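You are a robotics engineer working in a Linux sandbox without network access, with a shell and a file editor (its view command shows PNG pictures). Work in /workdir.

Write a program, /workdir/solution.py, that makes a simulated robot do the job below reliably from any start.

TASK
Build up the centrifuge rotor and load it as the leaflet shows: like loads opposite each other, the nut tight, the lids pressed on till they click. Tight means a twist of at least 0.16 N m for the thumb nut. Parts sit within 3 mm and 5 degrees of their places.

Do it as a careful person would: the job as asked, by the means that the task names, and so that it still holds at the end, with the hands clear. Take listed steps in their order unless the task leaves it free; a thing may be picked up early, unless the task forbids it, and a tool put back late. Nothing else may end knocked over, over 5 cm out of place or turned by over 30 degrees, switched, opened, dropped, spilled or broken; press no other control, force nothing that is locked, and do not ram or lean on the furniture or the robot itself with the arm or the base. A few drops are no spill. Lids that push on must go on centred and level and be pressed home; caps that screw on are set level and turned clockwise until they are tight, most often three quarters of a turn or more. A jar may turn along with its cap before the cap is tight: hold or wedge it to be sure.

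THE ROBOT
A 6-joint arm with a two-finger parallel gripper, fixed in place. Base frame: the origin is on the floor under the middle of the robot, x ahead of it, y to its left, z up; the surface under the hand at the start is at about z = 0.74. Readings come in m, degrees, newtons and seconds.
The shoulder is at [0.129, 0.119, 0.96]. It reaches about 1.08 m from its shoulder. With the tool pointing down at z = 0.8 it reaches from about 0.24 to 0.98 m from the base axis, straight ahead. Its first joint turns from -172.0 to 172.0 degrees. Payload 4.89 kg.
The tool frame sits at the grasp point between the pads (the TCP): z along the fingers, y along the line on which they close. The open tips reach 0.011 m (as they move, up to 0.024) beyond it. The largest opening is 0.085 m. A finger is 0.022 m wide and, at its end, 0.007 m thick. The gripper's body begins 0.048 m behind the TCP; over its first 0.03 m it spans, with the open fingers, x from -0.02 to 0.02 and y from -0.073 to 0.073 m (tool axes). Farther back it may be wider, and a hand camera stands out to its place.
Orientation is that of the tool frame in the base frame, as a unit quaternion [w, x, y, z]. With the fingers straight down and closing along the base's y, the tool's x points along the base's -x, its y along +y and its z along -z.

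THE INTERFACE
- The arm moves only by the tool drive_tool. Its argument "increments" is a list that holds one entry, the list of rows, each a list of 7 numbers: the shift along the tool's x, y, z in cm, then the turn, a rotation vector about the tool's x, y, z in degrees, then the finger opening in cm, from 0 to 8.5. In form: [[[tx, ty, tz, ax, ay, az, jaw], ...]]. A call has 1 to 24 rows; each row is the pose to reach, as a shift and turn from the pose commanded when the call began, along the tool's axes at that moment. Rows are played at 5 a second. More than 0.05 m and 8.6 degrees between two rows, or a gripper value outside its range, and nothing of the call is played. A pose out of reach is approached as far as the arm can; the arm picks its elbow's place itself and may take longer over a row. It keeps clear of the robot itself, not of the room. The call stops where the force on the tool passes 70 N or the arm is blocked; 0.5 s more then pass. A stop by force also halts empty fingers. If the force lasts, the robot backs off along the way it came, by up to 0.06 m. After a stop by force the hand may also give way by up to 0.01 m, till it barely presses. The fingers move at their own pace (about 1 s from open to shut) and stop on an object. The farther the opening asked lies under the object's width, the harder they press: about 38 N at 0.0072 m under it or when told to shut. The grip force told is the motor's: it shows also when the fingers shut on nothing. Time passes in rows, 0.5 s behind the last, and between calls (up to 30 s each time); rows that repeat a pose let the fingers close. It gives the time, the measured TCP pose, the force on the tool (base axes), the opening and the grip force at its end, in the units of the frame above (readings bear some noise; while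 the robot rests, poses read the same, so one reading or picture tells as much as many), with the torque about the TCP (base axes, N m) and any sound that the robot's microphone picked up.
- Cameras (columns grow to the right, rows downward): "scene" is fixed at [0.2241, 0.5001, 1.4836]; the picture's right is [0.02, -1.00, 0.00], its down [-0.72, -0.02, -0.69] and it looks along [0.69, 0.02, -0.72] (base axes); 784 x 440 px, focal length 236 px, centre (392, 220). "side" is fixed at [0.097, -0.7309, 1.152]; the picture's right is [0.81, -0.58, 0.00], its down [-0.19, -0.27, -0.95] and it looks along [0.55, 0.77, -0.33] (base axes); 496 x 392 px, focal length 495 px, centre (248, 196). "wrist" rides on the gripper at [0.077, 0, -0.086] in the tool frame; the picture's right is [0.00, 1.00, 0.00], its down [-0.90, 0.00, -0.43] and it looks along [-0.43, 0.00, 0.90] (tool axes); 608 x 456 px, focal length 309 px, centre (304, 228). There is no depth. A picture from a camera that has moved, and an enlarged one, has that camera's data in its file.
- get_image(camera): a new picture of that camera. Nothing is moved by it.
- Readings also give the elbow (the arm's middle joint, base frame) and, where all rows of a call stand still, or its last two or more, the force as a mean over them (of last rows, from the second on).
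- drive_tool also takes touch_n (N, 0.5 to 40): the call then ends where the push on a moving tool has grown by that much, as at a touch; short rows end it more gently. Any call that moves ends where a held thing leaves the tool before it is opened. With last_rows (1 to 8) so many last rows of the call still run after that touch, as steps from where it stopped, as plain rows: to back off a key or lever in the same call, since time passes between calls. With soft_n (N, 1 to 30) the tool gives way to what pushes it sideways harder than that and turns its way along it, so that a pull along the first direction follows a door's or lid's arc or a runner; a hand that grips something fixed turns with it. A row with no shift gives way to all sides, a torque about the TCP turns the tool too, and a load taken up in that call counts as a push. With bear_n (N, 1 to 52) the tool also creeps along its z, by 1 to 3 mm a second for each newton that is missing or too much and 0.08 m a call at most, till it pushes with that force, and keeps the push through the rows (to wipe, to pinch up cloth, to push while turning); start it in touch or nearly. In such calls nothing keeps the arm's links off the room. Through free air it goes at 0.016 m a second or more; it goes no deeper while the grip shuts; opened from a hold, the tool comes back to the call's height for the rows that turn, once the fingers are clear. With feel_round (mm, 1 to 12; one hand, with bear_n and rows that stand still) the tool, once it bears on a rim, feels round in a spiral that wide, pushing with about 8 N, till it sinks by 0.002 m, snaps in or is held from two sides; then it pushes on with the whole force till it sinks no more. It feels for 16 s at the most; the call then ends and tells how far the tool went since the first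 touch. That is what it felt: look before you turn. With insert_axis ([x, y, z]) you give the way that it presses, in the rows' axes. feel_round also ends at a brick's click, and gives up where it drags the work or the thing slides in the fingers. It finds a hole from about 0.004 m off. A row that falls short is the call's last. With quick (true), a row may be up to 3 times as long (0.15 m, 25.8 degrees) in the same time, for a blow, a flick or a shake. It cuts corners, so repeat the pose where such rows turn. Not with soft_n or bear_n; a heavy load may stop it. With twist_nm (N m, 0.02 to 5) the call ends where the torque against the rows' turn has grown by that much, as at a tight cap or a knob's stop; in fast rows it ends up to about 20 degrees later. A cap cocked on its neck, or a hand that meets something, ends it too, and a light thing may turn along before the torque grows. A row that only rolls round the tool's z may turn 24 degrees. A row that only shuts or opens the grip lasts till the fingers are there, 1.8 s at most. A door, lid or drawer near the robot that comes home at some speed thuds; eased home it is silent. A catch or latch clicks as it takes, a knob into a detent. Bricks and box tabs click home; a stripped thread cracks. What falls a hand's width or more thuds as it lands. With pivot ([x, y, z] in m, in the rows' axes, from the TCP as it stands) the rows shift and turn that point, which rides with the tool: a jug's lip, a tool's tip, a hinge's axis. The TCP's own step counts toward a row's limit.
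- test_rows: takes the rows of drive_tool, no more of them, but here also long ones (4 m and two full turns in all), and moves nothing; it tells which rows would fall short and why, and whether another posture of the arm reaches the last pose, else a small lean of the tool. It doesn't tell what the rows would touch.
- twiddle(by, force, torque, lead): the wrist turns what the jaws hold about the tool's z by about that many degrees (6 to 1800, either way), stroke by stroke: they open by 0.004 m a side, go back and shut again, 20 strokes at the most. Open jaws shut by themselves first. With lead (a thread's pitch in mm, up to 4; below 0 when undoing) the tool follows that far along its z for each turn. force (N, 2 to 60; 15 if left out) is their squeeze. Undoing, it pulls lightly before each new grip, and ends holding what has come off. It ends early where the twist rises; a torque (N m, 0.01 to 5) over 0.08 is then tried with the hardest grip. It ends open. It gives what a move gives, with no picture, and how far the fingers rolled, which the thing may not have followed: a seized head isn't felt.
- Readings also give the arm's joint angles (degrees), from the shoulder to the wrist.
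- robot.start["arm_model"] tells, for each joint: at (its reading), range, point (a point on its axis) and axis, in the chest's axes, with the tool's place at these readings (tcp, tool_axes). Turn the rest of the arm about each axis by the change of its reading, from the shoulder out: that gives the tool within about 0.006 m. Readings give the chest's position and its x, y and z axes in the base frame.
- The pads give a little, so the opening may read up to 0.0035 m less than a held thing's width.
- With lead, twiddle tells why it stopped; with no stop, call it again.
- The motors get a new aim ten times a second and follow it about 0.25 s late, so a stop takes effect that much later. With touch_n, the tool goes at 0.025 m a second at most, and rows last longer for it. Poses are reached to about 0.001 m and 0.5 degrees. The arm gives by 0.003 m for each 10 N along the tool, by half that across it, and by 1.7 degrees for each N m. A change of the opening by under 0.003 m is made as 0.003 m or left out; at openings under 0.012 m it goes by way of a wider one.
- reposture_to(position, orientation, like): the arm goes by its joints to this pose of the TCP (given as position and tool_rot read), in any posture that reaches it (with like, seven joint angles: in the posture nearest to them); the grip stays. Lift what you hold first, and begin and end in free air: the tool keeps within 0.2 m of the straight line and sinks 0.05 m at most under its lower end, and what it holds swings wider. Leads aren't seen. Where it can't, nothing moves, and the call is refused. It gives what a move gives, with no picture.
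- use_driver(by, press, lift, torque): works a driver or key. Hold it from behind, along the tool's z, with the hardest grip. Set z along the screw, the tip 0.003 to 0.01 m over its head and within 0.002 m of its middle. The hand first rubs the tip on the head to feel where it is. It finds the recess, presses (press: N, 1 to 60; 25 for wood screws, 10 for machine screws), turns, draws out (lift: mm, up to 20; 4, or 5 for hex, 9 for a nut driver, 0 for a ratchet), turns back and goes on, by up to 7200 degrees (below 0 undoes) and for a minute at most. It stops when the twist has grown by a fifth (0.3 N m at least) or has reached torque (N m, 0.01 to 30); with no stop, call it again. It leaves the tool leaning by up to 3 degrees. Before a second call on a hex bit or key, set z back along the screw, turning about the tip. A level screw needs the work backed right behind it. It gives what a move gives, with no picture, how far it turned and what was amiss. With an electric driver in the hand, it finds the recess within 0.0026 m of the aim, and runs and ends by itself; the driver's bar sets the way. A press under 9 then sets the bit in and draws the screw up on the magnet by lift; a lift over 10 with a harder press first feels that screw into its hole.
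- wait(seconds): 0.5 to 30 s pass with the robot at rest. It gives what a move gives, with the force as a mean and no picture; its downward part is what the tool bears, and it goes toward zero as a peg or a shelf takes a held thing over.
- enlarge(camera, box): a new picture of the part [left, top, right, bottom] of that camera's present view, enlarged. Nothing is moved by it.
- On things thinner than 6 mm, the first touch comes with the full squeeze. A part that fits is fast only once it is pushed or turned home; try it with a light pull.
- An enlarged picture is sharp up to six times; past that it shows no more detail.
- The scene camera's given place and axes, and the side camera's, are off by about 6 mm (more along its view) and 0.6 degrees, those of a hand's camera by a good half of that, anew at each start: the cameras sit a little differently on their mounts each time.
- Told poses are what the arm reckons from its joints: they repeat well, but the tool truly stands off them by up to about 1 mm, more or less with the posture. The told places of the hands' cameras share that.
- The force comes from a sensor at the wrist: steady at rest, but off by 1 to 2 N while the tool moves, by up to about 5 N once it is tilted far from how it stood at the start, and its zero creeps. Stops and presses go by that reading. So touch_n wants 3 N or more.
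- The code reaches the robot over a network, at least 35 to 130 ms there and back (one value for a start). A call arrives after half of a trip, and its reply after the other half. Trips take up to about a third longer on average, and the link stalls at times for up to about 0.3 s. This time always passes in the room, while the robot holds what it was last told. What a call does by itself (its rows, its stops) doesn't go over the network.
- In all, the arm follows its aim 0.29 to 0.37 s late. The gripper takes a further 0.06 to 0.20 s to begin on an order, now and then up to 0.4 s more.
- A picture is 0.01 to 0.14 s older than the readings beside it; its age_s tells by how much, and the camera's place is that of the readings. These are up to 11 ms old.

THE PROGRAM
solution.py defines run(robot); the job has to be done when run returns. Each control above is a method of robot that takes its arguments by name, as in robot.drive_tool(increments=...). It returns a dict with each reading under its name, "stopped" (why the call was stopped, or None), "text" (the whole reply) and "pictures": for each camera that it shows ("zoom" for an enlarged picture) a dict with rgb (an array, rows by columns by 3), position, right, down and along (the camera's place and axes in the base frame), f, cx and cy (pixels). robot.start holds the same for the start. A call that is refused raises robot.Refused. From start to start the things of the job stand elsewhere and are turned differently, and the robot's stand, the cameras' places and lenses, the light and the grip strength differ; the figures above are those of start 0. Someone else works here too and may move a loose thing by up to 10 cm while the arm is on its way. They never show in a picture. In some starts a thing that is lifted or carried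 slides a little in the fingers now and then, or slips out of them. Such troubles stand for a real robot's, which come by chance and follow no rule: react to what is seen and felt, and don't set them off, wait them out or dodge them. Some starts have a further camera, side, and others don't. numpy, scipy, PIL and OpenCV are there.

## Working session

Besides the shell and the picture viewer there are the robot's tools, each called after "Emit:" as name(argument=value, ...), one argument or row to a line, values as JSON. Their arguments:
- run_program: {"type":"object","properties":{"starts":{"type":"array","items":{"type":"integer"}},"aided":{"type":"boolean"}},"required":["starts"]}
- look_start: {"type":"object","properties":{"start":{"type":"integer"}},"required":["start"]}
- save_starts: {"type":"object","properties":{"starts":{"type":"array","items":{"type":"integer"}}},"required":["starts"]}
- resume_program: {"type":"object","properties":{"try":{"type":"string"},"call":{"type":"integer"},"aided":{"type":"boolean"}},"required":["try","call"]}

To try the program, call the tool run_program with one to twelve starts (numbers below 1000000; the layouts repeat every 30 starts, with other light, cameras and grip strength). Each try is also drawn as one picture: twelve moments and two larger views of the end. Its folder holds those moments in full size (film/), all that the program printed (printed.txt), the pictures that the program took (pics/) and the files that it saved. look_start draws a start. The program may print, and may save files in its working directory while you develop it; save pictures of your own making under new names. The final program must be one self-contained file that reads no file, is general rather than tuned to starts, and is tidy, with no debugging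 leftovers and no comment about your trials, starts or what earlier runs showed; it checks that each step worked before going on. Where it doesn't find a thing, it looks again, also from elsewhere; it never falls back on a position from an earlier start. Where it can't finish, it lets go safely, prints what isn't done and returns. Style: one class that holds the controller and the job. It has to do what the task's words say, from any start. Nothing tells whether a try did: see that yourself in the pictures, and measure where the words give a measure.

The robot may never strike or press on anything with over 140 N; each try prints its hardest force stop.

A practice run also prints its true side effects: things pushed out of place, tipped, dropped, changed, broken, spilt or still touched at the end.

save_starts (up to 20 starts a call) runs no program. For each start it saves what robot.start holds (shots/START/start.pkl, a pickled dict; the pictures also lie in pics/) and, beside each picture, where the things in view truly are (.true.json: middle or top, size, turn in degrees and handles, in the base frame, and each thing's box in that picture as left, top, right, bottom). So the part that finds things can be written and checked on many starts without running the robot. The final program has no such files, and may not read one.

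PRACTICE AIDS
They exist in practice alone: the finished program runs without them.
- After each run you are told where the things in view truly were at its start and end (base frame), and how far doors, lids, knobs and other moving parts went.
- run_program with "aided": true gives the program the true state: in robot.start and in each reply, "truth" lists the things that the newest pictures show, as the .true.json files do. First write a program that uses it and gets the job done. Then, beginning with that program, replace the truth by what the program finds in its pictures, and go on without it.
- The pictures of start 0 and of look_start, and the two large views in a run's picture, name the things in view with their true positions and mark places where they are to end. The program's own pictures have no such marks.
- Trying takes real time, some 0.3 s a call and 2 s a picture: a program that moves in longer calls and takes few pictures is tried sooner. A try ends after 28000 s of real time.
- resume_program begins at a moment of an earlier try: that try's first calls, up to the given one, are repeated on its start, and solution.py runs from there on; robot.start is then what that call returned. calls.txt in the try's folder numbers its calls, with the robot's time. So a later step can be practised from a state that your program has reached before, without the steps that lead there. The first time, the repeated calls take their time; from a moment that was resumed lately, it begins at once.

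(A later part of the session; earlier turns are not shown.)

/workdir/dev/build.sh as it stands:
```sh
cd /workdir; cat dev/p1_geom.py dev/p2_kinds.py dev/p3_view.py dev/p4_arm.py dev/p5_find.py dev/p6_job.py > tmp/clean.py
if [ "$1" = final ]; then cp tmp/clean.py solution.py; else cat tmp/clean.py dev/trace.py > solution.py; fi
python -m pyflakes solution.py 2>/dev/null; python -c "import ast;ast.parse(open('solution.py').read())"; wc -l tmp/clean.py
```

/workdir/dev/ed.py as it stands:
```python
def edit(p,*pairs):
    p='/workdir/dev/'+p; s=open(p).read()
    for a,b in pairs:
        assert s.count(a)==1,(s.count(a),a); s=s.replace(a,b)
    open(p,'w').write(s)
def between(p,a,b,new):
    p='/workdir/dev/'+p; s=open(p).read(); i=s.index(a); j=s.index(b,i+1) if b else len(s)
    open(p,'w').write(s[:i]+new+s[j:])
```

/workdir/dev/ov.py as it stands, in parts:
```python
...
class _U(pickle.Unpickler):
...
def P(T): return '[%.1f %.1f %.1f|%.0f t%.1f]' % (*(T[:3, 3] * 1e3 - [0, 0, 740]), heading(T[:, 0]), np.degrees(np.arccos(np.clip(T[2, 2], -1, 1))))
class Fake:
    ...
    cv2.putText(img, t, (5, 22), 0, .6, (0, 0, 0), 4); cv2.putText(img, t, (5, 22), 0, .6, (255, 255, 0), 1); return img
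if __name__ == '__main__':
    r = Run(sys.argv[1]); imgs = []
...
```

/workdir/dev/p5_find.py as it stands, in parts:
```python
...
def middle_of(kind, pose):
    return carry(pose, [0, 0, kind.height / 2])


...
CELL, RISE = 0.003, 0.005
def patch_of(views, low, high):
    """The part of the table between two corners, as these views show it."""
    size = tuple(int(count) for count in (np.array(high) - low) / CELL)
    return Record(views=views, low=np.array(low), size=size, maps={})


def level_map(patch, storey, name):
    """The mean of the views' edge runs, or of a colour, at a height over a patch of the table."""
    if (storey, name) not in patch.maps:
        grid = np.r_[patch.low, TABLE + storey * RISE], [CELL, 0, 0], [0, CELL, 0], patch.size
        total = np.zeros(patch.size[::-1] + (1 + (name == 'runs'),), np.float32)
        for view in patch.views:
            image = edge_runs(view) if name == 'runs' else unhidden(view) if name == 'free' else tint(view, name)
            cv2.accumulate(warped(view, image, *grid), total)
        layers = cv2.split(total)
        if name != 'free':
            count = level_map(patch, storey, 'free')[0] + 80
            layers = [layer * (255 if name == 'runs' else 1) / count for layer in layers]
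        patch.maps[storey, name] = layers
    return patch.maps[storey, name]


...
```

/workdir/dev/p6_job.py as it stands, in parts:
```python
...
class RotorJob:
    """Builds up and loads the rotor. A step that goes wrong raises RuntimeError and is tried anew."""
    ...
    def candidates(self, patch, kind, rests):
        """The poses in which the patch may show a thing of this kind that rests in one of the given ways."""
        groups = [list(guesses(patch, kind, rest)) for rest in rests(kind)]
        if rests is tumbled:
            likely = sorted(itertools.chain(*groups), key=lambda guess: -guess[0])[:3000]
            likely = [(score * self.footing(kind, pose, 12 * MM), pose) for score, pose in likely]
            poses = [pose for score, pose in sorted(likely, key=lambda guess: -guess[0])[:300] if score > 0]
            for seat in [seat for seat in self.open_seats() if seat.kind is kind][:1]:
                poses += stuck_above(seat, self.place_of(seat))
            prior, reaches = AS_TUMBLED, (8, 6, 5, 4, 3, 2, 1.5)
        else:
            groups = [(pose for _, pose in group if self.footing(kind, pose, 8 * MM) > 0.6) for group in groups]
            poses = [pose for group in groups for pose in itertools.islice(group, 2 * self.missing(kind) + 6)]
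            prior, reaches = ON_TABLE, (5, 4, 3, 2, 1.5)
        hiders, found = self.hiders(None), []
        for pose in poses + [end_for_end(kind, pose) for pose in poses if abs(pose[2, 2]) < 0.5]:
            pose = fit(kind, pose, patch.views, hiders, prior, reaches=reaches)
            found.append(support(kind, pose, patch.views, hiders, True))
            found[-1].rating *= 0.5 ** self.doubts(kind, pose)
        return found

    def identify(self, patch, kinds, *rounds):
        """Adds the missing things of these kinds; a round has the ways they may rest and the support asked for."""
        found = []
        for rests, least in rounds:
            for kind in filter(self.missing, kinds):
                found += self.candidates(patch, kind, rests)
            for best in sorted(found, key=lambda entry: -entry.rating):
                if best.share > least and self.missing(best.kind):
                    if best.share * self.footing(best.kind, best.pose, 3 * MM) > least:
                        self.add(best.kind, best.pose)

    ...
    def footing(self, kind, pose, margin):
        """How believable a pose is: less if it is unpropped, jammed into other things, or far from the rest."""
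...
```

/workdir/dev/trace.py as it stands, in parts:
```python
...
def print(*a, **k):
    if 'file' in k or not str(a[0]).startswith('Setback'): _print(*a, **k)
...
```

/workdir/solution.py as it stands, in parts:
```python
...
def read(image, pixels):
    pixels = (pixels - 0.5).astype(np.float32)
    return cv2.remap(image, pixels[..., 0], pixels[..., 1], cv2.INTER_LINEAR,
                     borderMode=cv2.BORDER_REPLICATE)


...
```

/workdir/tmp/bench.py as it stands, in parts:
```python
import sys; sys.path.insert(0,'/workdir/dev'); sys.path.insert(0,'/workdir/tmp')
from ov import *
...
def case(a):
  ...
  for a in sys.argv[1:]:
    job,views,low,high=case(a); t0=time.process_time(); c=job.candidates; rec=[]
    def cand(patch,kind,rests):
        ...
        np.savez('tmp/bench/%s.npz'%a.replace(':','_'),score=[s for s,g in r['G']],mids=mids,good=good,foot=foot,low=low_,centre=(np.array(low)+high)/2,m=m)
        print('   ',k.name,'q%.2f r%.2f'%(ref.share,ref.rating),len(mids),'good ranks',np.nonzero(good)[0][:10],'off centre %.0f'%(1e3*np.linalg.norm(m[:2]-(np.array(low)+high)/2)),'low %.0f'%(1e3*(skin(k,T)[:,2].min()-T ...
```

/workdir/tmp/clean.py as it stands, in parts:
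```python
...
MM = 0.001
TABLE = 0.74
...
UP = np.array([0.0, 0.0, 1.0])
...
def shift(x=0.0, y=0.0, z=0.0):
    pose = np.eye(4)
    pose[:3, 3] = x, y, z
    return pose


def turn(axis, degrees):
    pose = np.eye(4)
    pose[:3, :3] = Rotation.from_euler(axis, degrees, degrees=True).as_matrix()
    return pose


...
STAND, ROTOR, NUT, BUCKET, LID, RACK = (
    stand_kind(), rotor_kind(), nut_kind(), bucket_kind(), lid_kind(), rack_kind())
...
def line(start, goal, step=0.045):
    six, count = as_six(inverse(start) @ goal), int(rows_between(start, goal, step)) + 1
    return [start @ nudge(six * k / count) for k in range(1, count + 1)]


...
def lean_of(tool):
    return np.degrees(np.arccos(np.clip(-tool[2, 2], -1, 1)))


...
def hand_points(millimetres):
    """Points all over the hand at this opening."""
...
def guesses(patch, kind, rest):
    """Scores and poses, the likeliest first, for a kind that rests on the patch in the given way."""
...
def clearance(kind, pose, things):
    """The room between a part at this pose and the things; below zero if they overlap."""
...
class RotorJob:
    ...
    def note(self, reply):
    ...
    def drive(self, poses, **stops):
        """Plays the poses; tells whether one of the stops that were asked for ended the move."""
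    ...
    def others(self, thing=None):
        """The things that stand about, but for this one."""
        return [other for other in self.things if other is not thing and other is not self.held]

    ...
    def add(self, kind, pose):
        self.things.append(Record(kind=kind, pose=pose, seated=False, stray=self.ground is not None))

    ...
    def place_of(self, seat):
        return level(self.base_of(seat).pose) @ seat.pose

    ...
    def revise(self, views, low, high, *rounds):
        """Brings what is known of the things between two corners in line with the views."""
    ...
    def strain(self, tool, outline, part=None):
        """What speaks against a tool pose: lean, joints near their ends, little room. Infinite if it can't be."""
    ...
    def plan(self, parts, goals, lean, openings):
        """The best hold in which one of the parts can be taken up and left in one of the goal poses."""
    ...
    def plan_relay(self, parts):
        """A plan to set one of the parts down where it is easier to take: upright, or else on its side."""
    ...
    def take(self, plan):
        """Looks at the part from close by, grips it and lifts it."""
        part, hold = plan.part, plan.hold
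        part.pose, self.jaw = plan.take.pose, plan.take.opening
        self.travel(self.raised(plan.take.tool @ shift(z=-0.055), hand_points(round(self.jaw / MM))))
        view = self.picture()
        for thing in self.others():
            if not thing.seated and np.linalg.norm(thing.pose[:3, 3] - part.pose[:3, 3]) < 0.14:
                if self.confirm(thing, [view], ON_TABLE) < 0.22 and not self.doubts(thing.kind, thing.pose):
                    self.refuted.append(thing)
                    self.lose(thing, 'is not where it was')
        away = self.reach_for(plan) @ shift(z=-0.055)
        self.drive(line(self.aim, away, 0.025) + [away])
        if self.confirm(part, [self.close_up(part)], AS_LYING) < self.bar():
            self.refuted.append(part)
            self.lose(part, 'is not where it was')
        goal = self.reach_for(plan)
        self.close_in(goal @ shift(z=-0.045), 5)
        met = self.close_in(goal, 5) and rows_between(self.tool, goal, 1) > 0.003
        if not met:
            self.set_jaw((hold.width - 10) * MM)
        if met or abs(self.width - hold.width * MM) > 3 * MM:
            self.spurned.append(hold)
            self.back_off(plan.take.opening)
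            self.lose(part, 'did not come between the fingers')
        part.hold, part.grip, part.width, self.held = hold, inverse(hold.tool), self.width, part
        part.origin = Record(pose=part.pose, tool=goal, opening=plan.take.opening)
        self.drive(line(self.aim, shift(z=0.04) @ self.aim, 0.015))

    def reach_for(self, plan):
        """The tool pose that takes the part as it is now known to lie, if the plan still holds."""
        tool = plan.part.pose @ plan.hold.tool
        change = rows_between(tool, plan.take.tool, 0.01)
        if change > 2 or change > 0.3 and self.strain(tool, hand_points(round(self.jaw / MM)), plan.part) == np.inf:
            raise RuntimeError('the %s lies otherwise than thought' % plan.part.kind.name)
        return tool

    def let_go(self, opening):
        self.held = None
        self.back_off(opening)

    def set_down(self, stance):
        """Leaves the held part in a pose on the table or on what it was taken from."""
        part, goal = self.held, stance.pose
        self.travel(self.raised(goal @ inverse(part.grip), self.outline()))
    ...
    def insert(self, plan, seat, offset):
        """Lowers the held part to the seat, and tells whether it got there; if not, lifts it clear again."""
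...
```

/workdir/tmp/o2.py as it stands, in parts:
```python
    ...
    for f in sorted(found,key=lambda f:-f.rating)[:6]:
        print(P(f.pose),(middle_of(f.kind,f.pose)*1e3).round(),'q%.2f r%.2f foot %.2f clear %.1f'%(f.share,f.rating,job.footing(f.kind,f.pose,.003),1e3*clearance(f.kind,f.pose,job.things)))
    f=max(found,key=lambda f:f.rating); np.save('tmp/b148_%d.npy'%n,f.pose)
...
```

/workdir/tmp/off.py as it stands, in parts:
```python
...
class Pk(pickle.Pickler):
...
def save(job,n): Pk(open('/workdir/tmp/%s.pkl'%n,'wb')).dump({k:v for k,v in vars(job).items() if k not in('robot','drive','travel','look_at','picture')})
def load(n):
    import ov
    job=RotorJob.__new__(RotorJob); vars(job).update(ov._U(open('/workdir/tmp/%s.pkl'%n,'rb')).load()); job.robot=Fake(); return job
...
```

```bash
cd /workdir; cat tmp/bench/*.txt; pkill -f bench.py; cat > tmp/b2.py <<'EOF'
import sys; sys.path.insert(0,'/workdir/dev'); sys.path.insert(0,'/workdir/tmp')
from bench import *
import off
class Done(Exception): pass
for a in sys.argv[1:]:
    job,views,low,high=case(a); t0=time.process_time(); c=job.candidates; kinds=[]
    def cand(patch,kind,rests):
        if rests is not tumbled: return c(patch,kind,rests)
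        G=sorted(((float(s),g) for rest in rests(kind) for s,g in guesses(patch,kind,rest)),key=lambda g:-g[0])
        if G:
            for v in views: v.made={}
            off.Pk(open('tmp/bench/%s_%s.pkl'%(a.replace(':','_'),kind.name.replace(' ','')),'wb')).dump(dict(kind=kind,G=G,views=views,low=low,high=high,job={k:v for k,v in vars(job).items() if k not in('robot','candidates')}))
        kinds.append(kind.name); return []
    job.candidates=cand
    job.revise(views,low,high,(lying_flat,.42),(tumbled,.3))
    print(a,'%.0fs'%(time.process_time()-t0),kinds,flush=True)
EOF
export OMP_NUM_THREADS=1 OPENBLAS_NUM_THREADS=1
(python3 tmp/b2.py 148_1 022_start28:146 026_start44:310 026_start46:280 026_start45:278 030_start113:260 034_start141:347 020_start22:94 026_start43:95 > tmp/bench/c.log 2>&1 &
python3 tmp/b2.py 148_3 027_start41:194 026_start46:665 023_start25:351 026_start45:534 034_start140:328 021_start24:93 028_start44:684 026_start41:116 > tmp/bench/d.log 2>&1 &
sleep 100); cat tmp/bench/*.log; python3 - <<'EOF'
import numpy as np,glob
for f in sorted(glob.glob('/workdir/tmp/bench/*.npz')):
    z=np.load(f); 
    if not z['good'].any(): continue
    s,m,good,low=z['score'],z['mids'],z['good'],z['low']; foot=np.ones(len(s))*.6; foot[:len(z['foot'])]=z['foot']
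    d=np.linalg.norm(m[:,:2]-z['centre'],axis=1); near=np.linalg.norm(m-z['m'],axis=1)<.02
    for name,w in [('foot',s*foot),('near',s*foot/(1+(d/.15)**2)),('near+low',s*foot/(1+(d/.15)**2)/(1+low/.15))]:
        o=np.argsort(-w); print(f[-22:],name,'good',np.nonzero(good[o])[0][:4],'near in 300:',near[o[:300]].sum())
        cell=np.round(m[o]/.03).astype(int); cnt={}; w2=w[o].copy()
        for i,c in enumerate(map(tuple,cell)): cnt[c]=cnt.get(c,0)+1; w2[i]/=cnt[c]**.2
        o2=o[np.argsort(-w2)]; print('      diverse good',np.nonzero(good[o2])[0][:4],'near in 300:',near[o2[:300]].sum())
EOF
```

```text
148_1 139s centre [0.493 0.363] tumbled ['bucket'] new []
    bucket q0.52 r0.20 26187 good ranks [ 6908 16582] off centre 36 low 1
022_start28:146 164s centre [0.428 0.315] tumbled ['bucket'] new ['bucket[438.5 335.6 72.3|-57 t164.2]']
    bucket q0.60 r0.28 24511 good ranks [574] off centre 18 low 0
148_3 134s centre [0.528 0.231] tumbled ['bucket'] new []
    bucket q0.51 r0.21 28665 good ranks [ 2937 12039 15670 15766] off centre 113 low 1
026_start41:116 41s centre [0.553 0.123] tumbled ['nut'] new ['nut[690.9 61.7 9.8|-74 t44.9]']
    nut q0.67 r0.12 504 good ranks [1 2] off centre 147 low -0
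027_start41:194 167s centre [0.607 0.125] tumbled ['bucket'] new ['bucket[612.5 144.4 60.4|-97 t49.0]']
    bucket q0.60 r0.31 29203 good ranks [] off centre 6 low 40
148_1 76s ['bucket']
148_3 76s ['bucket']
ch/022_start28_146.npz foot good [261] near in 300: 2
      diverse good [62] near in 300: 4
ch/022_start28_146.npz near good [0] near in 300: 45
      diverse good [0] near in 300: 19
ch/022_start28_146.npz near+low good [0] near in 300: 46
      diverse good [0] near in 300: 23
ch/026_start41_116.npz foot good [16 17] near in 300: 26
      diverse good [22 31] near in 300: 24
ch/026_start41_116.npz near good [2 3] near in 300: 28
      diverse good [3 5] near in 300: 28
ch/026_start41_116.npz near+low good [2 3] near in 300: 28
      diverse good [2 3] near in 300: 28
ir/tmp/bench/148_1.npz foot good [ 1876 15760] near in 300: 0
      diverse good [ 2440 21548] near in 300: 1
ir/tmp/bench/148_1.npz near good [  55 2048] near in 300: 61
      diverse good [ 295 6145] near in 300: 19
ir/tmp/bench/148_1.npz near+low good [  32 1007] near in 300: 61
      diverse good [ 152 3134] near in 300: 28
ir/tmp/bench/148_3.npz foot good [  704 10660 14291 14387] near in 300: 0
      diverse good [  353 10798 16912 17123] near in 300: 1
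ir/tmp/bench/148_3.npz near good [ 121 5234 6003 6610] near in 300: 6
      diverse good [   43  7061  9265 10324] near in 300: 5
ir/tmp/bench/148_3.npz near+low good [  73 2526 3888 4289] near in 300: 12
      diverse good [  21 4170 7090 7864] near in 300: 7
```

```bash
cd /workdir; cp -r dev old/dev_035; python3 - <<'EOF'
import sys; sys.path.insert(0,'dev')
from ed import *
edit('p6_job.py',
("""            likely = sorted(itertools.chain(*groups), key=lambda guess: -guess[0])[:3000]
            likely = [(score * self.footing(kind, pose, 12 * MM), pose) for score, pose in likely]
""","""            likely = [(score * nearness(patch, middle_of(kind, pose)), pose) for group in groups for score, pose in group]
            likely = [(score * self.footing(kind, pose, 12 * MM), pose)
                      for score, pose in sorted(likely, key=lambda guess: -guess[0])[:3000]]
"""),
("""            for kind in filter(self.missing, kinds):
                found += self.candidates(patch, kind, rests)
""","""            margin = 5 * MM if rests is tumbled else 3 * MM
            for kind in filter(self.missing, kinds):
                found += self.candidates(patch, kind, rests)
"""),
("self.footing(best.kind, best.pose, 3 * MM) > least","self.footing(best.kind, best.pose, margin) > least"))
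edit('p5_find.py',
("""def level_map(patch, storey, name):""",'''def nearness(patch, point):
    """How likely it is that a part which fell over the middle of the patch has come to rest at this point."""
    offset = point - np.r_[patch.low + np.array(patch.size) * CELL / 2, TABLE]
    return 1 / (1 + offset @ offset / 0.15 ** 2)


def level_map(patch, storey, name):'''))
EOF
sh dev/build.sh; cat > tmp/b3.py <<'EOF'
import sys; sys.path.insert(0,'/workdir/dev'); sys.path.insert(0,'/workdir/tmp')
from ov import *
import ov, clean
def get(f):
    d=ov._U(open(f,'rb')).load(); job=RotorJob.__new__(RotorJob); vars(job).update(d['job']); job.robot=Fake()
    return job,d
if __name__=='__main__':
  for f in sys.argv[1:]:
    job,d=get(f); k=d['kind']; patch=patch_of(d['views'],d['low'],d['high']); t0=time.process_time()
    first=[1]; clean.guesses=lambda *a: iter(d['G'] if first and first.pop() else [])
    F=job.candidates(patch,k,tumbled); seen=[]
    print(f,'%.0fs'%(time.process_time()-t0))
    for g in sorted(F,key=lambda f:-f.rating):
        if len(seen)<3 and all(np.linalg.norm(middle_of(k,g.pose)-middle_of(k,h.pose))>0.005 or abs(g.pose[:3,2]@h.pose[:3,2]-1)>.02 for h in seen):
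            seen.append(g); n=sum(np.linalg.norm(middle_of(k,g.pose)-middle_of(k,h.pose))<0.004 and g.pose[:3,2]@h.pose[:3,2]>.99 and h.rating>.85*g.rating for h in F)
            print('    ',P(g.pose),'q%.2f r%.2f'%(g.share,g.rating),'foot %.2f'%job.footing(k,g.pose,5*MM),'n',n,'off %.0f'%(1e3*np.linalg.norm(middle_of(k,g.pose)[:2]-(d['low']+d['high'])/2)),flush=True)
EOF
cat tmp/bench/*.log; ls tmp/bench; OMP_NUM_THREADS=1 python3 tmp/b3.py tmp/bench/148_1_bucket.pkl tmp/bench/148_3_bucket.pkl
```

```text
1662 tmp/clean.py
148_1 76s ['bucket']
148_3 76s ['bucket']
022_start28_146.npz
026_start41_116.npz
027_start41_194.npz
148_1.npz
148_1_bucket.pkl
148_3.npz
148_3_bucket.pkl
a.txt
b.txt
c.log
d.log
tmp/bench/148_1_bucket.pkl 107s
     [474.8 362.0 26.7|94 t65.2] q0.51 r0.19 foot 1.00 n 1 off 36
     [478.4 301.5 54.2|94 t114.7] q0.44 r0.14 foot 1.00 n 1 off 36
     [472.1 370.4 35.8|-78 t75.6] q0.25 r0.03 foot 1.00 n 1 off 31
tmp/bench/148_3_bucket.pkl 117s
     [474.6 361.7 26.2|94 t65.3] q0.56 r0.25 foot 1.00 n 1 off 113
     [478.5 301.3 54.0|93 t115.0] q0.56 r0.22 foot 1.00 n 1 off 112
     [477.4 152.3 77.2|-169 t167.6] q0.42 r0.08 foot 0.00 n 1 off 87
```

```bash
cd /workdir; ps aux | grep -E "python" | grep -v grep | cut -c1-160; cat tmp/bench/*.log; nproc; uptime
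```

```text
148_1 76s ['bucket']
022_start28:146 88s ['bucket']
026_start44:310 106s ['bucket']
148_3 76s ['bucket']
027_start41:194 93s ['bucket']
026_start46:665 127s ['lid']
2
 05:09:38 up 20:05,  0 users,  load average: 2.87, 2.66, 1.87
```

```bash
cd /workdir; cat > tmp/b4.py <<'EOF'
import sys; sys.path.insert(0,'/workdir/tmp')
from b3 import *
job,d=get('tmp/bench/148_1_bucket.pkl'); T=np.load('tmp/b148.npy'); job.add(BUCKET,T); part=job.things[-1]
print([t.kind.name[:3]+P(t.pose) for t in job.things if t.kind in(ROTOR,STAND,BUCKET)])
O=job.others(part)
print('up',[round(1e3*clearance(BUCKET,shift(z=z*MM)@T,O),1) for z in range(0,80,5)])
for a in range(0,360,45):
    w=turn('z',a)[:3,0]
    print(a,[round(1e3*clearance(BUCKET,shift(*w*s*MM+2*MM*UP*(s>0))@T,O),1) for s in (0,5,10,20,30)],[round(1e3*clearance(BUCKET,shift(*w*.025+z*MM*UP)@T,O),1) for z in (10,20,30,40,60)])
seat=job.seats[3]; job.playable=lambda p:True
goals=[job.place_of(seat)@turn('z',a) for a in (0,180)]
t=time.time(); p=job.plan([part],goals,seat.lean,(8,4)); print(time.time()-t,p and (p.cost,lean_of(p.take.tool),lean_of(p.leave.tool),p.hold.width))
t=time.time(); p=job.plan_relay([part]); print(time.time()-t,p and (p.cost,lean_of(p.take.tool),lean_of(p.leave.tool),p.hold.width,P(p.leave.pose)))
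EOF
OMP_NUM_THREADS=1 python3 tmp/b4.py
```

```text
['sta[462.3 217.0 -0.0|13 t0.0]', 'rot[461.8 217.0 46.2|103 t0.1]', 'buc[288.5 156.2 0.0|88 t0.0]', 'buc[310.0 401.4 0.0|83 t0.0]', 'buc[397.9 202.1 11.7|103 t0.0]', 'buc[474.7 361.8 26.6|-86 t64.9]']
up [np.float64(-3.0), np.float64(-5.1), np.float64(-7.3), np.float64(-9.4), np.float64(-10.9), np.float64(-9.6), np.float64(-9.7), np.float64(-10.5), np.float64(-6.0), np.float64(-2.5), np.float64(-2.4), np.float64(-0.4), np.float64(4.3), np.float64(9.2), np.float64(14.2), np.float64(19.2)]
0 [np.float64(-3.0), np.float64(-4.2), np.float64(-4.5), np.float64(-1.6), np.float64(1.9)] [np.float64(2.3), np.float64(2.3), np.float64(1.7), np.float64(3.6), np.float64(12.9)]
45 [np.float64(-3.0), np.float64(-0.9), np.float64(2.1), np.float64(5.0), np.float64(5.3)] [np.float64(6.6), np.float64(2.8), np.float64(2.9), np.float64(2.0), np.float64(19.1)]
90 [np.float64(-3.0), np.float64(0.7), np.float64(5.2), np.float64(6.7), np.float64(12.3)] [np.float64(12.6), np.float64(11.1), np.float64(10.9), np.float64(10.5), np.float64(20.7)]
135 [np.float64(-3.0), np.float64(-0.5), np.float64(2.9), np.float64(5.8), np.float64(9.5)] [np.float64(7.7), np.float64(5.0), np.float64(5.0), np.float64(4.4), np.float64(18.2)]
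180 [np.float64(-3.0), np.float64(-3.6), np.float64(-3.3), np.float64(-2.1), np.float64(3.9)] [np.float64(-1.2), np.float64(-1.2), np.float64(-1.2), np.float64(-1.2), np.float64(13.5)]
225 [np.float64(-3.0), np.float64(-6.8), np.float64(-9.8), np.float64(-11.0), np.float64(-3.5)] [np.float64(-7.3), np.float64(-7.3), np.float64(-7.4), np.float64(-7.4), np.float64(5.2)]
270 [np.float64(-3.0), np.float64(-8.4), np.float64(-12.9), np.float64(-19.6), np.float64(-19.0)] [np.float64(-19.3), np.float64(-19.4), np.float64(-19.4), np.float64(-16.5), np.float64(1.6)]
315 [np.float64(-3.0), np.float64(-7.3), np.float64(-10.7), np.float64(-9.5), np.float64(-5.4)] [np.float64(-7.4), np.float64(-7.3), np.float64(-7.3), np.float64(-4.7), np.float64(4.1)]
4.548422813415527 None
2.7266101837158203 (np.float64(4.699623815854933), np.float64(34.89069595080165), np.float64(29.999999999999993), 40, '[460.0 430.0 0.0|30 t0.0]')
```

```bash
cd /workdir; python3 - <<'EOF'
import sys; sys.path.insert(0,'dev')
from ed import *
edit('p6_job.py',
("""        part.origin = Record(pose=part.pose, tool=goal, opening=plan.take.opening)
        self.drive(line(self.aim, shift(z=0.04) @ self.aim, 0.015))
""",'''        part.origin = Record(pose=part.pose, tool=goal, opening=plan.take.opening)
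        if part.stray:
            self.draw_out(part)
        self.drive(line(self.aim, shift(z=0.04) @ self.aim, 0.015))

    def draw_out(self, part):
        """Draws the held part aside if it would catch under something on its way up."""
        def room(way):
            stops = [shift(*t * way + z * MM * UP) for t, z in ((0.4, 2), (1, 2), (1, 12), (1, 25), (1, 40))]
            return min(clearance(part.kind, stop @ part.pose, self.others()) for stop in stops)

        if room(np.zeros(3)) < min(clearance(part.kind, part.pose, self.others()), 0) - 3 * MM:
            outline = hand_points(part.hold.width)
            ways = [0.025 * turn('z', a)[:3, 0] for a in range(0, 360, 30)]
            ways = [way for way in ways if room(way) > -MM and self.strain(shift(*way) @ self.aim, outline) < np.inf]
            if ways:
                self.drive(line(self.aim, shift(*max(ways, key=room) + 2 * MM * UP) @ self.aim, 0.005), touch_n=15)
'''),
("""            likely = [(score * nearness(patch, middle_of(kind, pose)), pose) for group in groups for score, pose in group]
""","""            likely = [(score * nearness(patch, middle_of(kind, pose)), pose) for score, pose in sum(groups, [])]
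"""))
EOF
sh dev/build.sh; awk 'length>120' tmp/clean.py; cat > tmp/mk148.py <<'EOF'
import sys; sys.path.insert(0,'/workdir/tmp')
from b3 import *
import off
job,d=get('tmp/bench/148_1_bucket.pkl'); os.makedirs('runs/035_start148/snap',exist_ok=True)
job.mishap=np.array([.493,.363,.85]); job.seats[1].done=True
np.save('runs/035_start148/snap/room0.npy',job.room); np.save('runs/035_start148/snap/croom0.npy',job.clutter)
st={k:v for k,v in vars(job).items() if k not in('robot','room','clutter')}
off.Pk(open('runs/035_start148/snap/a264.pkl','wb')).dump((st,'room0.npy'))
print(st.keys(),[(s.kind.name,s.done) for s in job.seats[:7]],[(t.kind.name[:3],t.seated) for t in job.things])
EOF
python3 tmp/mk148.py; cat > tmp/hook148.py <<'EOF'
def hook(job):
    job.note(job.robot.start); job.aim=job.tool; job.jaw=job.width
EOF
echo '{"limit":3600,"resume":["035_start148",264],"hook":"/workdir/tmp/hook148.py","until":"blue adapter"}' > tmp/cfg.json; grep -n "^BLUE\|^YELLOW" dev/p2_kinds.py | cut -c1-100; cat tmp/bench/*.log
```

```text
1677 tmp/clean.py
dict_keys(['arm', 'seats', 'things', 'held', 'sounds', 'tool', 'width', 'aim', 'jaw', 'first', 'mount', 'told_mount', 'cast', 'ground', 'mishap', 'searched', 'spurned', 'blocked', 'refuted', 'shoved', 'sweeps', 'setbacks']) [('rotor', True), ('nut', True), ('bucket', True), ('bucket', False), ('bucket', False), ('bucket', False), ('blue adapter', False)] [('sta', False), ('rac', False), ('rot', True), ('blu', False), ('blu', False), ('yel', False), ('buc', False), ('lid', False), ('yel', False), ('lid', False), ('lid', False), ('lid', False), ('buc', False), ('nut', True), ('buc', True), ('bot', False), ('bot', False), ('tub', False), ('tub', False), ('tub', False), ('tub', False)]
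118:BLUE, YELLOW = adapter_kind('blue', 8.5, [-12.5, 12.5]), adapter_kind('yellow', 13, [0])
148_1 76s ['bucket']
022_start28:146 88s ['bucket']
026_start44:310 106s ['bucket']
026_start46:280 142s ['yellow adapter']
148_3 76s ['bucket']
027_start41:194 93s ['bucket']
026_start46:665 127s ['lid']
```

Emit:
resume_program(
  try="035_start148",
  call=264,
)

```text
start 148: the program ran to its end; ended at 603 s after 20 calls; force stops 0; side effects: none; picture: runs/036_start148/film.png
truly, at the start (base frame, m): rotor stand middle [0.463, 0.217, 0.787], turned -167.0 degrees; centrifuge rotor middle [0.521, 0.608, 0.758], turned -102.0 degrees; rotor bucket middle [0.291, 0.157, 0.773], turned 88.0 degrees; tube adapter middle [0.412, 0.043, 0.776], turned 83.0 degrees; culture tube middle [0.514, 0.06, 0.795], turned -90.0 degrees; culture tube middle [0.514, 0.01, 0.795], turned -90.0 degrees; rotor bucket middle [0.317, 0.581, 0.773], turned -140.0 degrees; tube adapter middle [0.291, -0.056, 0.776], turned 166.0 degrees; culture tube middle [0.566, 0.06, 0.795], turned -90.0 degrees; culture tube middle [0.566, 0.01, 0.795], turned -90.0 degrees; rotor bucket middle [0.312, 0.402, 0.773], turned 83.0 degrees; tube adapter middle [0.442, -0.136, 0.776], turned 88.0 degrees; specimen bottle middle [0.612, 0.067, 0.79], turned 144.0 degrees; rotor bucket middle [0.392, 0.427, 0.773], turned 80.0 degrees; tube adapter middle [0.433, -0.053, 0.776], turned -128.0 degrees; specimen bottle middle [0.487, -0.265, 0.79], turned 147.0 degrees
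truly, at the end (base frame, m): rotor stand middle [0.463, 0.217, 0.787], turned -167.0 degrees; centrifuge rotor middle [0.463, 0.217, 0.804], turned -167.0 degrees; rotor bucket middle [0.291, 0.157, 0.773], turned 88.0 degrees; tube adapter middle [0.412, 0.043, 0.776], turned 83.0 degrees; culture tube middle [0.514, 0.06, 0.795], turned -90.0 degrees; culture tube middle [0.514, 0.01, 0.795], turned -90.0 degrees; rotor bucket middle [0.398, 0.202, 0.785], turned 103.0 degrees; tube adapter middle [0.291, -0.056, 0.776], turned 166.0 degrees; culture tube middle [0.566, 0.06, 0.795], turned -90.0 degrees; culture tube middle [0.566, 0.01, 0.795], turned -90.0 degrees; rotor bucket middle [0.312, 0.402, 0.773], turned 83.0 degrees; tube adapter middle [0.442, -0.136, 0.776], turned 88.0 degrees; specimen bottle middle [0.612, 0.067, 0.79], turned 144.0 degrees; rotor bucket middle [0.478, 0.333, 0.779], turned 94.0 degrees; tube adapter middle [0.433, -0.053, 0.776], turned -128.0 degrees; specimen bottle middle [0.487, -0.265, 0.79], turned 147.0 degrees
Not fitted: 3 x bucket, 2 x blue adapter, 2 x yellow adapter, 4 x tube, 2 x bottle, 4 x lid.
```

```bash
cd /workdir; tail -30 runs/036_start148/log.txt | cut -c1-220; cat tmp/bench/*.log
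```

```text
           ~~~~~~~~~~~~^^
Refused: 8.51 is not a number from 0 to 8.5
 clock 0
 543  282  advance ======== bucket 3 clock 0
 543  282   search [0.493 0.363 0.85 ]
 543  283    REFUSED drive_tool 8.51 is not a number from 0 to 8.5
 543  283    !! search BUG Traceback (most recent call last):
  File "solution.py", line 1712, in g
    try: r = f(self, *a, **k)
             ~^^^^^^^^^^^^^^^
  File "solution.py", line 1128, in search
    self.drive(self.rise())
    ~~~~~~~~~~^^^^^^^^^^^^^
  File "solution.py", line 903, in drive
    reply = self.note(self.robot.drive_tool(increments=self.rows(chunk), **stops))
                      ~~~~~~~~~~~~~~~~~~~~~^^^^^^^^^^^^^^^^^^^^^^^^^^^^^^^^^^^^^^
  File "solution.py", line 1694, in call
    try: r = getattr(s.r, name)(**kw)
             ~~~~~~~~~~~~~~~~~~^^^^^^
           ~~~~~~~~~~~~^^
Refused: 8.51 is not a number from 0 to 8.5
 clock 0
 543  284  REFUSED drive_tool 8.51 is not a number from 0 to 8.5
 543  284  END clock 0 cpu 2 rss 128 MB
148_1 76s ['bucket']
022_start28:146 88s ['bucket']
026_start44:310 106s ['bucket']
026_start46:280 142s ['yellow adapter']
026_start45:278 162s ['blue adapter']
030_start113:260 169s ['blue adapter']
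034_start141:347 146s ['yellow adapter']
148_3 76s ['bucket']
027_start41:194 93s ['bucket']
026_start46:665 127s ['lid']
023_start25:351 155s ['blue adapter']
026_start45:534 175s ['blue adapter']
034_start140:328 156s ['yellow adapter']
021_start24:93 157s ['rotor']
028_start44:684 29s ['tube']
026_start41:116 15s ['nut']
```

```bash
cd /workdir; sed -i 's/job.jaw=job.width/job.jaw=min(job.width,WIDEST)/' tmp/hook148.py; export OMP_NUM_THREADS=1 OPENBLAS_NUM_THREADS=1; ls tmp/bench/0*.pkl > tmp/bench/list; (python3 tmp/b3.py $(awk 'NR%2==0' tmp/bench/list) > tmp/bench/e.out 2>&1 &) ; (python3 tmp/b3.py $(awk 'NR%2==1' tmp/bench/list) > tmp/bench/f.out 2>&1 &); cat tmp/bench/list
```

```text
tmp/bench/020_start22_94_rotor.pkl
tmp/bench/021_start24_93_rotor.pkl
tmp/bench/022_start28_146_bucket.pkl
tmp/bench/023_start25_351_blueadapter.pkl
tmp/bench/026_start41_116_nut.pkl
tmp/bench/026_start44_310_bucket.pkl
tmp/bench/026_start45_278_blueadapter.pkl
tmp/bench/026_start45_534_blueadapter.pkl
tmp/bench/026_start46_280_yellowadapter.pkl
tmp/bench/026_start46_665_lid.pkl
tmp/bench/027_start41_194_bucket.pkl
tmp/bench/028_start44_684_tube.pkl
tmp/bench/030_start113_260_blueadapter.pkl
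tmp/bench/034_start140_328_yellowadapter.pkl
tmp/bench/034_start141_347_yellowadapter.pkl
```

Emit:
resume_program(
  try="035_start148",
  call=264,
)

```text
start 148: the program ran to its end; ended at 786 s after 100 calls; force stops 0; side effects: none; picture: runs/037_start148/film.png
truly, at the start (base frame, m): rotor stand middle [0.463, 0.217, 0.787], turned -167.0 degrees; centrifuge rotor middle [0.521, 0.608, 0.758], turned -102.0 degrees; rotor bucket middle [0.291, 0.157, 0.773], turned 88.0 degrees; tube adapter middle [0.412, 0.043, 0.776], turned 83.0 degrees; culture tube middle [0.514, 0.06, 0.795], turned -90.0 degrees; culture tube middle [0.514, 0.01, 0.795], turned -90.0 degrees; rotor bucket middle [0.317, 0.581, 0.773], turned -140.0 degrees; tube adapter middle [0.291, -0.056, 0.776], turned 166.0 degrees; culture tube middle [0.566, 0.06, 0.795], turned -90.0 degrees; culture tube middle [0.566, 0.01, 0.795], turned -90.0 degrees; rotor bucket middle [0.312, 0.402, 0.773], turned 83.0 degrees; tube adapter middle [0.442, -0.136, 0.776], turned 88.0 degrees; specimen bottle middle [0.612, 0.067, 0.79], turned 144.0 degrees; rotor bucket middle [0.392, 0.427, 0.773], turned 80.0 degrees; tube adapter middle [0.433, -0.053, 0.776], turned -128.0 degrees; specimen bottle middle [0.487, -0.265, 0.79], turned 147.0 degrees
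truly, at the end (base frame, m): rotor stand middle [0.463, 0.217, 0.787], turned -167.0 degrees; centrifuge rotor middle [0.463, 0.217, 0.804], turned -166.0 degrees; rotor bucket middle [0.447, 0.281, 0.785], turned 13.0 degrees; tube adapter middle [0.412, 0.043, 0.776], turned 83.0 degrees; culture tube middle [0.514, 0.06, 0.795], turned -90.0 degrees; culture tube middle [0.514, 0.01, 0.795], turned -90.0 degrees; rotor bucket middle [0.398, 0.202, 0.785], turned 104.0 degrees; tube adapter middle [0.291, -0.056, 0.776], turned 166.0 degrees; culture tube middle [0.566, 0.06, 0.795], turned -90.0 degrees; culture tube middle [0.566, 0.01, 0.795], turned -90.0 degrees; rotor bucket middle [0.478, 0.153, 0.785], turned 14.0 degrees; tube adapter middle [0.442, -0.136, 0.776], turned 88.0 degrees; specimen bottle middle [0.612, 0.067, 0.79], turned 144.0 degrees; rotor bucket middle [0.527, 0.233, 0.785], turned 103.0 degrees; tube adapter middle [0.433, -0.053, 0.776], turned -128.0 degrees; specimen bottle middle [0.487, -0.265, 0.79], turned 147.0 degrees
STOP until
```

```bash
cd /workdir; head -48 runs/037_start148/log.txt | cut -c1-190; cat tmp/bench/e.out tmp/bench/f.out
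```

```text
   0  264  advance ======== bucket 3 clock 0
   0  264   search [0.493 0.363 0.85 ]
  23  278     confirm -> rotor q0.41 [462.3 216.9 46.0|103 t0.0] (-0.2 -0.4 -0.2|0.1 0.1 -0.4) #0
 250  278     add -> bucket[475.2 362.8 24.4|93 t66.3] q0.45 r0.15
 253  278    revise -> missing []
 253  278  advance ======== bucket 3 clock 617.6
 255  278    plan -> none
 278  279    plan -> cost 4.7 (hold 0.0 w40 take 1.7 o58 lean 21 leave 3.0 o54 lean 45) [475.2 362.8 24.4|93 t66.3]
 287  283     confirm -> bucket q0.59 [474.3 364.0 24.4|-88 t66.3] (-0.1 -0.3 -0.3|0.3 -0.0 -0.2) #4
 297  288    take -> width 40.3 clock 663.1
 309  291     measure_grip -> q0.54 (0.3 -0.3 0.2|-0.7 0.1 -0.0) foot [0.4 0.2 0.1] #5
 319  294     . drive 4 z 70.6 [1.0, 0.3, -0.2] [-0.05, 0.2, 0.08] 0.04 stopped in row 8: F  
 324  297     confirm -> bucket q0.55 [518.3 517.8 -0.1|29 t0.1] (-3.0 -0.6 -0.1|-0.0 -0.1 -0.6) #6
 324  297  advance ======== bucket 3 clock 680.6
 325  298    plan -> cost 1.6 (hold 1.0 w40 take 0.0 o58 lean 0 leave 0.6 o48 lean 0) [518.3 517.8 -0.1|29 t0.1]
 333  302      confirm -> bucket q0.80 [519.2 518.4 -0.1|29 t0.1] (0.2 0.3 -0.0|0.0 0.1 0.1) #8
 341  306     take -> width 40.0 clock 695.1
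 349  308      confirm -> rotor q0.72 [461.9 217.7 46.0|103 t0.0] (0.9 0.2 -0.0|-0.0 0.0 0.4) #9
 351  309      measure_grip -> q0.53 (0.1 -0.5 1.1|0.3 0.0 -0.2) foot [ 0.1 -0.8  1.1] #10
 359  313      measure_grip -> q0.50 (0.0 -0.5 1.2|-0.0 0.0 0.2) foot [ 0.  -0.4  1.2] #11
 370  316      . drive 6 z 91.6 [0.1, -0.3, 0.2] [0.06, -0.02, 0.03] 0.04 stopped in row 6: F  
 370  316     insert -> True left -1.3
 373  319     confirm -> bucket q0.79 [525.8 233.6 11.7|-77 t0.0] (-0.9 -0.3 -0.0|-0.0 -0.0 0.1) #12
 373  319     occupy -> seat err (-0.9 -0.3 -0.0|-0.0 -0.0 0.1)
 373  319  advance ======== bucket 4 clock 716.2
 375  320    plan -> cost 1.4 (hold 1.0 w40 take 0.0 o58 lean 0 leave 0.4 o48 lean 0) [310.7 401.6 0.0|83 t0.0]
 384  325      confirm -> bucket q0.79 [312.2 400.8 -0.0|83 t0.0] (-0.2 -0.7 -0.0|0.0 0.0 -0.7) #14
 392  329     take -> width 40.0 clock 732.1
 398  331      confirm -> rotor q0.75 [462.4 216.2 46.0|103 t0.0] (-1.6 -0.1 -0.0|-0.0 0.0 0.2) #15
 400  332      measure_grip -> q0.71 (0.1 -0.8 1.2|0.2 0.1 -0.3) foot [ 0.2 -1.   1.2] #16
 408  336      measure_grip -> q0.69 (0.1 -0.7 1.2|0.4 0.1 0.0) foot [ 0.2 -1.1  1.2] #17
 415  339      . drive 6 z 92.1 [0.0, -0.2, 0.3] [0.06, -0.1, 0.03] 0.04 stopped in row 6: F  
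 415  339     insert -> True left -0.9
 420  342     confirm -> bucket q0.76 [477.7 151.9 11.7|14 t0.0] (-0.0 -0.0 0.0|0.0 -0.0 0.2) #18
 420  342     occupy -> seat err (-0.0 -0.0 0.0|0.0 -0.0 0.2)
 420  342  advance ======== bucket 5 clock 752.2
 422  343    plan -> cost 3.6 (hold 1.0 w40 take 2.2 o58 lean 0 leave 0.4 o48 lean 0) [289.9 156.7 0.0|87 t0.0]
 428  347      confirm -> bucket q0.86 [292.1 156.3 -0.0|88 t0.0] (-0.5 -0.8 -0.0|0.0 0.0 0.1) #20
 437  351     take -> width 40.0 clock 765.7
 444  353      confirm -> rotor q0.68 [462.2 216.6 46.0|104 t0.0] (0.4 0.1 -0.0|-0.0 -0.0 0.3) #21
 445  354      measure_grip -> q0.68 (-0.1 -0.8 -0.1|0.1 0.1 -0.2) foot [ 0.  -0.9 -0.1] #22
 455  358      measure_grip -> q0.68 (-0.1 -0.7 -0.1|0.0 0.1 -0.2) foot [-0.  -0.8 -0.1] #23
 466  361      . drive 6 z 91.3 [0.5, -1.2, 0.6] [0.13, -0.03, 0.01] 0.04 stopped in row 6: F  
 466  361     insert -> True left -0.3
 472  364     confirm -> bucket q0.78 [446.6 280.5 11.7|13 t0.0] (0.0 -0.3 0.0|-0.0 -0.0 -0.3) #24
 472  364     occupy -> seat err (0.0 -0.3 0.0|-0.0 -0.0 -0.3)
 472  364  STOP until
 472  364  END clock 786.1 cpu 239 rss 316 MB
tmp/bench/021_start24_93_rotor.pkl 55s
     [682.0 408.9 36.1|-159 t27.4] q0.53 r0.90 foot 1.00 n 1 off 122
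     [683.4 416.5 60.1|-66 t150.3] q0.16 r-0.10 foot 0.60 n 0 off 113
     [683.6 414.3 30.4|26 t2.1] q0.10 r-0.29 foot 0.60 n 0 off 120
tmp/bench/023_start25_351_blueadapter.pkl 111s
     [669.4 273.8 93.2|-116 t88.8] q0.67 r0.43 foot 1.00 n 7 off 49
     [602.6 305.6 94.3|65 t90.3] q0.56 r0.34 foot 1.00 n 5 off 50
     [617.5 297.9 110.2|65 t177.0] q0.35 r0.08 foot 0.60 n 1 off 71
tmp/bench/026_start44_310_bucket.pkl 113s
     [679.7 14.8 58.4|-162 t45.5] q0.59 r0.31 foot 1.00 n 3 off 35
     [725.3 28.5 105.5|-162 t134.8] q0.59 r0.27 foot 1.00 n 1 off 35
     [673.5 10.7 64.7|-160 t52.5] q0.30 r0.07 foot 1.00 n 2 off 35
tmp/bench/020_start22_94_rotor.pkl 68s
     [763.9 371.6 33.7|15 t26.9] q0.64 r1.46 foot 0.60 n 2 off 111
     [767.7 359.6 56.6|-167 t150.1] q0.26 r0.15 foot 0.60 n 1 off 115
     [768.9 368.4 41.4|8 t30.2] q0.24 r0.15 foot 0.60 n 1 off 107
tmp/bench/022_start28_146_bucket.pkl 114s
     [438.5 335.6 72.3|-57 t164.2] q0.60 r0.28 foot 1.00 n 1 off 18
     [442.7 317.9 8.3|-57 t15.6] q0.44 r0.20 foot 1.00 n 2 off 18
     [439.2 336.0 75.6|120 t179.5] q0.25 r0.04 foot 1.00 n 1 off 24
tmp/bench/026_start41_116_nut.pkl 40s
     [690.9 61.7 9.8|-74 t44.9] q0.67 r0.12 foot 0.60 n 2 off 147
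     [680.1 58.2 21.1|106 t135.1] q0.67 r0.12 foot 0.60 n 3 off 147
     [689.7 53.9 10.3|-146 t54.0] q0.37 r0.05 foot 0.60 n 1 off 148
tmp/bench/026_start45_278_blueadapter.pkl 83s
     [506.7 403.0 26.9|-147 t97.1] q0.76 r0.39 foot 1.00 n 9 off 109
     [465.6 463.5 19.1|34 t84.8] q0.61 r0.30 foot 1.00 n 6 off 110
     [499.5 400.0 38.3|-103 t97.6] q0.36 r0.11 foot 1.00 n 1 off 107
```

```bash
cd /workdir; while pgrep -f b3.py >/dev/null; do sleep 5; done; tail -n +13 tmp/bench/e.out; tail -n +17 tmp/bench/f.out; for r in 026_start45 026_start46 027_start41 028_start44 030_start113 034_start140 034_start141 023_start25; do echo $r; grep " add -> " runs/$r/log.txt | cut -c1-110 | head -8; done
```

```text
tmp/bench/026_start45_534_blueadapter.pkl 63s
     [633.6 -81.7 23.2|-79 t66.1] q0.63 r0.39 foot 1.00 n 6 off 80
     [565.7 -80.4 52.4|-80 t112.2] q0.52 r0.27 foot 1.00 n 6 off 81
     [630.9 -82.2 21.1|-81 t55.4] q0.29 r0.08 foot 1.00 n 2 off 79
tmp/bench/026_start46_665_lid.pkl 99s
     [768.1 257.9 78.7|101 t16.6] q0.53 r0.38 foot 0.60 n 1 off 7
     [772.1 258.6 89.6|-78 t151.0] q0.45 r0.12 foot 0.60 n 1 off 14
     [763.1 256.9 80.3|102 t15.2] q0.27 r0.08 foot 0.60 n 1 off 5
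tmp/bench/028_start44_684_tube.pkl 26s
     [813.2 5.0 5.2|-178 t87.9] q0.48 r0.13 foot 1.00 n 2 off 24
     [816.7 4.2 15.0|-177 t89.1] q0.34 r0.07 foot 0.60 n 2 off 24
     [811.8 6.1 32.0|-179 t103.9] q0.27 r0.03 foot 0.60 n 1 off 23
tmp/bench/034_start140_328_yellowadapter.pkl 90s
     [577.2 315.8 93.0|13 t76.9] q0.67 r0.41 foot 1.00 n 4 off 50
     [584.1 244.5 109.6|12 t103.0] q0.55 r0.31 foot 1.00 n 3 off 50
     [522.9 214.9 16.7|166 t2.9] q0.46 r0.11 foot 0.00 n 1 off 136
tmp/bench/026_start46_280_yellowadapter.pkl 91s
     [712.0 179.0 74.9|-171 t18.6] q0.67 r0.39 foot 0.60 n 3 off 14
     [726.3 197.9 145.2|9 t161.4] q0.57 r0.27 foot 0.60 n 2 off 14
     [701.2 154.9 84.4|-177 t40.4] q0.25 r0.04 foot 0.60 n 1 off 2
tmp/bench/027_start41_194_bucket.pkl 102s
     [612.5 144.4 60.4|-97 t49.0] q0.60 r0.31 foot 1.00 n 3 off 6
     [612.8 148.0 68.4|-98 t54.6] q0.31 r0.08 foot 1.00 n 1 off 5
     [651.3 182.3 26.1|-97 t86.7] q0.31 r0.06 foot 1.00 n 2 off 62
tmp/bench/030_start113_260_blueadapter.pkl 65s
     [370.7 213.2 -0.4|116 t0.4] q0.62 r0.34 foot 0.00 n 1 off 137
     [455.7 127.2 17.5|153 t81.7] q0.63 r0.32 foot 1.00 n 6 off 132
     [489.6 192.6 28.6|-27 t98.4] q0.58 r0.26 foot 1.00 n 6 off 131
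tmp/bench/034_start141_347_yellowadapter.pkl 80s
     [544.4 75.1 30.3|-62 t90.8] q0.63 r0.37 foot 1.00 n 4 off 63
     [610.2 108.6 29.1|-60 t88.5] q0.58 r0.34 foot 1.00 n 5 off 64
     [543.3 77.9 39.6|116 t91.7] q0.27 r0.06 foot 1.00 n 1 off 63
026_start45
 555  168     add -> bucket[477.8 582.4 20.0|86 t90.0] q0.65 r0.30
1067  278     add -> blue adapter[506.7 403.0 26.9|-147 t97.1] q0.76 r0.39
1745  485     add -> blue adapter[493.0 508.7 -0.0|138 t0.0] q0.73 r0.49
1937  534     add -> lid[524.4 -135.7 23.6|141 t92.6] q0.50 r0.27
2137  534     add -> blue adapter[633.6 -81.7 23.2|-79 t66.1] q0.63 r0.39
2380  610     add -> yellow adapter[536.3 193.3 16.5|45 t90.0] q0.65 r0.37
2824  711     add -> yellow adapter[614.9 421.9 22.9|-94 t90.1] q0.71 r0.38
3065  729     add -> yellow adapter[615.3 424.0 22.6|-93 t90.6] q0.69 r0.42
026_start46
1078  280     add -> yellow adapter[712.0 179.0 74.9|-171 t18.6] q0.67 r0.39
1238  349     add -> tube[512.2 71.3 8.0|-174 t89.0] q0.47 r0.09
1719  432     add -> tube[574.9 226.2 9.0|-153 t90.3] q0.37 r0.07
2637  665     add -> lid[768.1 257.9 78.7|101 t16.6] q0.53 r0.38
027_start41
 480  194     add -> bucket[612.5 144.4 60.4|-97 t49.0] q0.60 r0.31
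028_start44
1178  593     add -> tube[803.6 21.0 8.0|-178 t89.0] q0.47 r0.12
1295  611     add -> tube[808.6 5.0 8.0|-178 t89.0] q0.43 r0.11
1414  629     add -> tube[808.4 20.2 8.0|-178 t89.0] q0.45 r0.12
1568  648     add -> tube[813.2 4.2 8.0|-178 t89.0] q0.39 r0.09
1710  666     add -> tube[813.7 21.5 8.0|-178 t89.0] q0.39 r0.09
1863  684     add -> tube[813.2 5.0 5.2|-178 t87.9] q0.48 r0.13
1967  702     add -> tube[579.5 64.8 0.0|-1 t0.0] q0.66 r0.02
2161  776      add -> tube[810.2 24.0 8.0|-178 t89.0] q0.45 r0.17
030_start113
1010  213     add -> bucket[479.0 554.1 -0.0|160 t0.0] q0.49 r0.25
1240  260     add -> blue adapter[455.7 127.2 17.5|153 t81.7] q0.63 r0.32
1436  284     add -> blue adapter[455.0 128.8 17.9|150 t82.0] q0.62 r0.37
1997  506     add -> bottle[670.6 153.2 12.1|176 t89.0] q0.49 r0.15
2317  547     add -> bottle[669.1 115.1 12.1|177 t89.0] q0.50 r0.16
034_start140
 569  169     add -> bucket[374.0 387.0 -0.0|59 t0.0] q0.52 r0.27
 976  328     add -> yellow adapter[577.2 315.8 93.0|13 t76.9] q0.67 r0.41
034_start141
 750  256     add -> blue adapter[355.2 36.3 16.5|-32 t90.0] q0.66 r0.40
1135  347     add -> yellow adapter[544.4 75.1 30.3|-62 t90.8] q0.63 r0.37
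1411  394     add -> tube[492.8 422.9 8.0|121 t89.0] q0.48 r0.13
1536  412     add -> yellow adapter[514.7 3.1 16.5|147 t90.0] q0.58 r0.33
1599  437     add -> yellow adapter[492.8 13.3 16.5|38 t90.0] q0.59 r0.34
023_start25
 814  351     add -> blue adapter[669.4 273.7 93.2|-116 t88.7] q0.67 r0.43
```

```bash
cd /workdir; echo '{"limit":3600}' > tmp/cfg.json; sh dev/build.sh final; awk 'length>120' solution.py; python3 -c "import ast;ast.parse(open('solution.py').read())"; cp solution.py old/final_038.py; diff old/final_035.py solution.py
```

```text
1677 tmp/clean.py
683a684,689
> def nearness(patch, point):
>     """How likely it is that a part which fell over the middle of the patch has come to rest at this point."""
>     offset = point - np.r_[patch.low + np.array(patch.size) * CELL / 2, TABLE]
>     return 1 / (1 + offset @ offset / 0.15 ** 2)
> 
> 
1180,1181c1186,1188
<             likely = sorted(itertools.chain(*groups), key=lambda guess: -guess[0])[:3000]
<             likely = [(score * self.footing(kind, pose, 12 * MM), pose) for score, pose in likely]
---
>             likely = [(score * nearness(patch, middle_of(kind, pose)), pose) for score, pose in sum(groups, [])]
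>             likely = [(score * self.footing(kind, pose, 12 * MM), pose)
>                       for score, pose in sorted(likely, key=lambda guess: -guess[0])[:3000]]
1200a1208
>             margin = 5 * MM if rests is tumbled else 3 * MM
1205c1213
<                     if best.share * self.footing(best.kind, best.pose, 3 * MM) > least:
---
>                     if best.share * self.footing(best.kind, best.pose, margin) > least:
1426a1435,1436
>         if part.stray:
>             self.draw_out(part)
1427a1438,1450
> 
>     def draw_out(self, part):
>         """Draws the held part aside if it would catch under something on its way up."""
>         def room(way):
>             stops = [shift(*t * way + z * MM * UP) for t, z in ((0.4, 2), (1, 2), (1, 12), (1, 25), (1, 40))]
>             return min(clearance(part.kind, stop @ part.pose, self.others()) for stop in stops)
> 
>         if room(np.zeros(3)) < min(clearance(part.kind, part.pose, self.others()), 0) - 3 * MM:
>             outline = hand_points(part.hold.width)
>             ways = [0.025 * turn('z', a)[:3, 0] for a in range(0, 360, 30)]
>             ways = [way for way in ways if room(way) > -MM and self.strain(shift(*way) @ self.aim, outline) < np.inf]
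>             if ways:
>                 self.drive(line(self.aim, shift(*max(ways, key=room) + 2 * MM * UP) @ self.aim, 0.005), touch_n=15)
```

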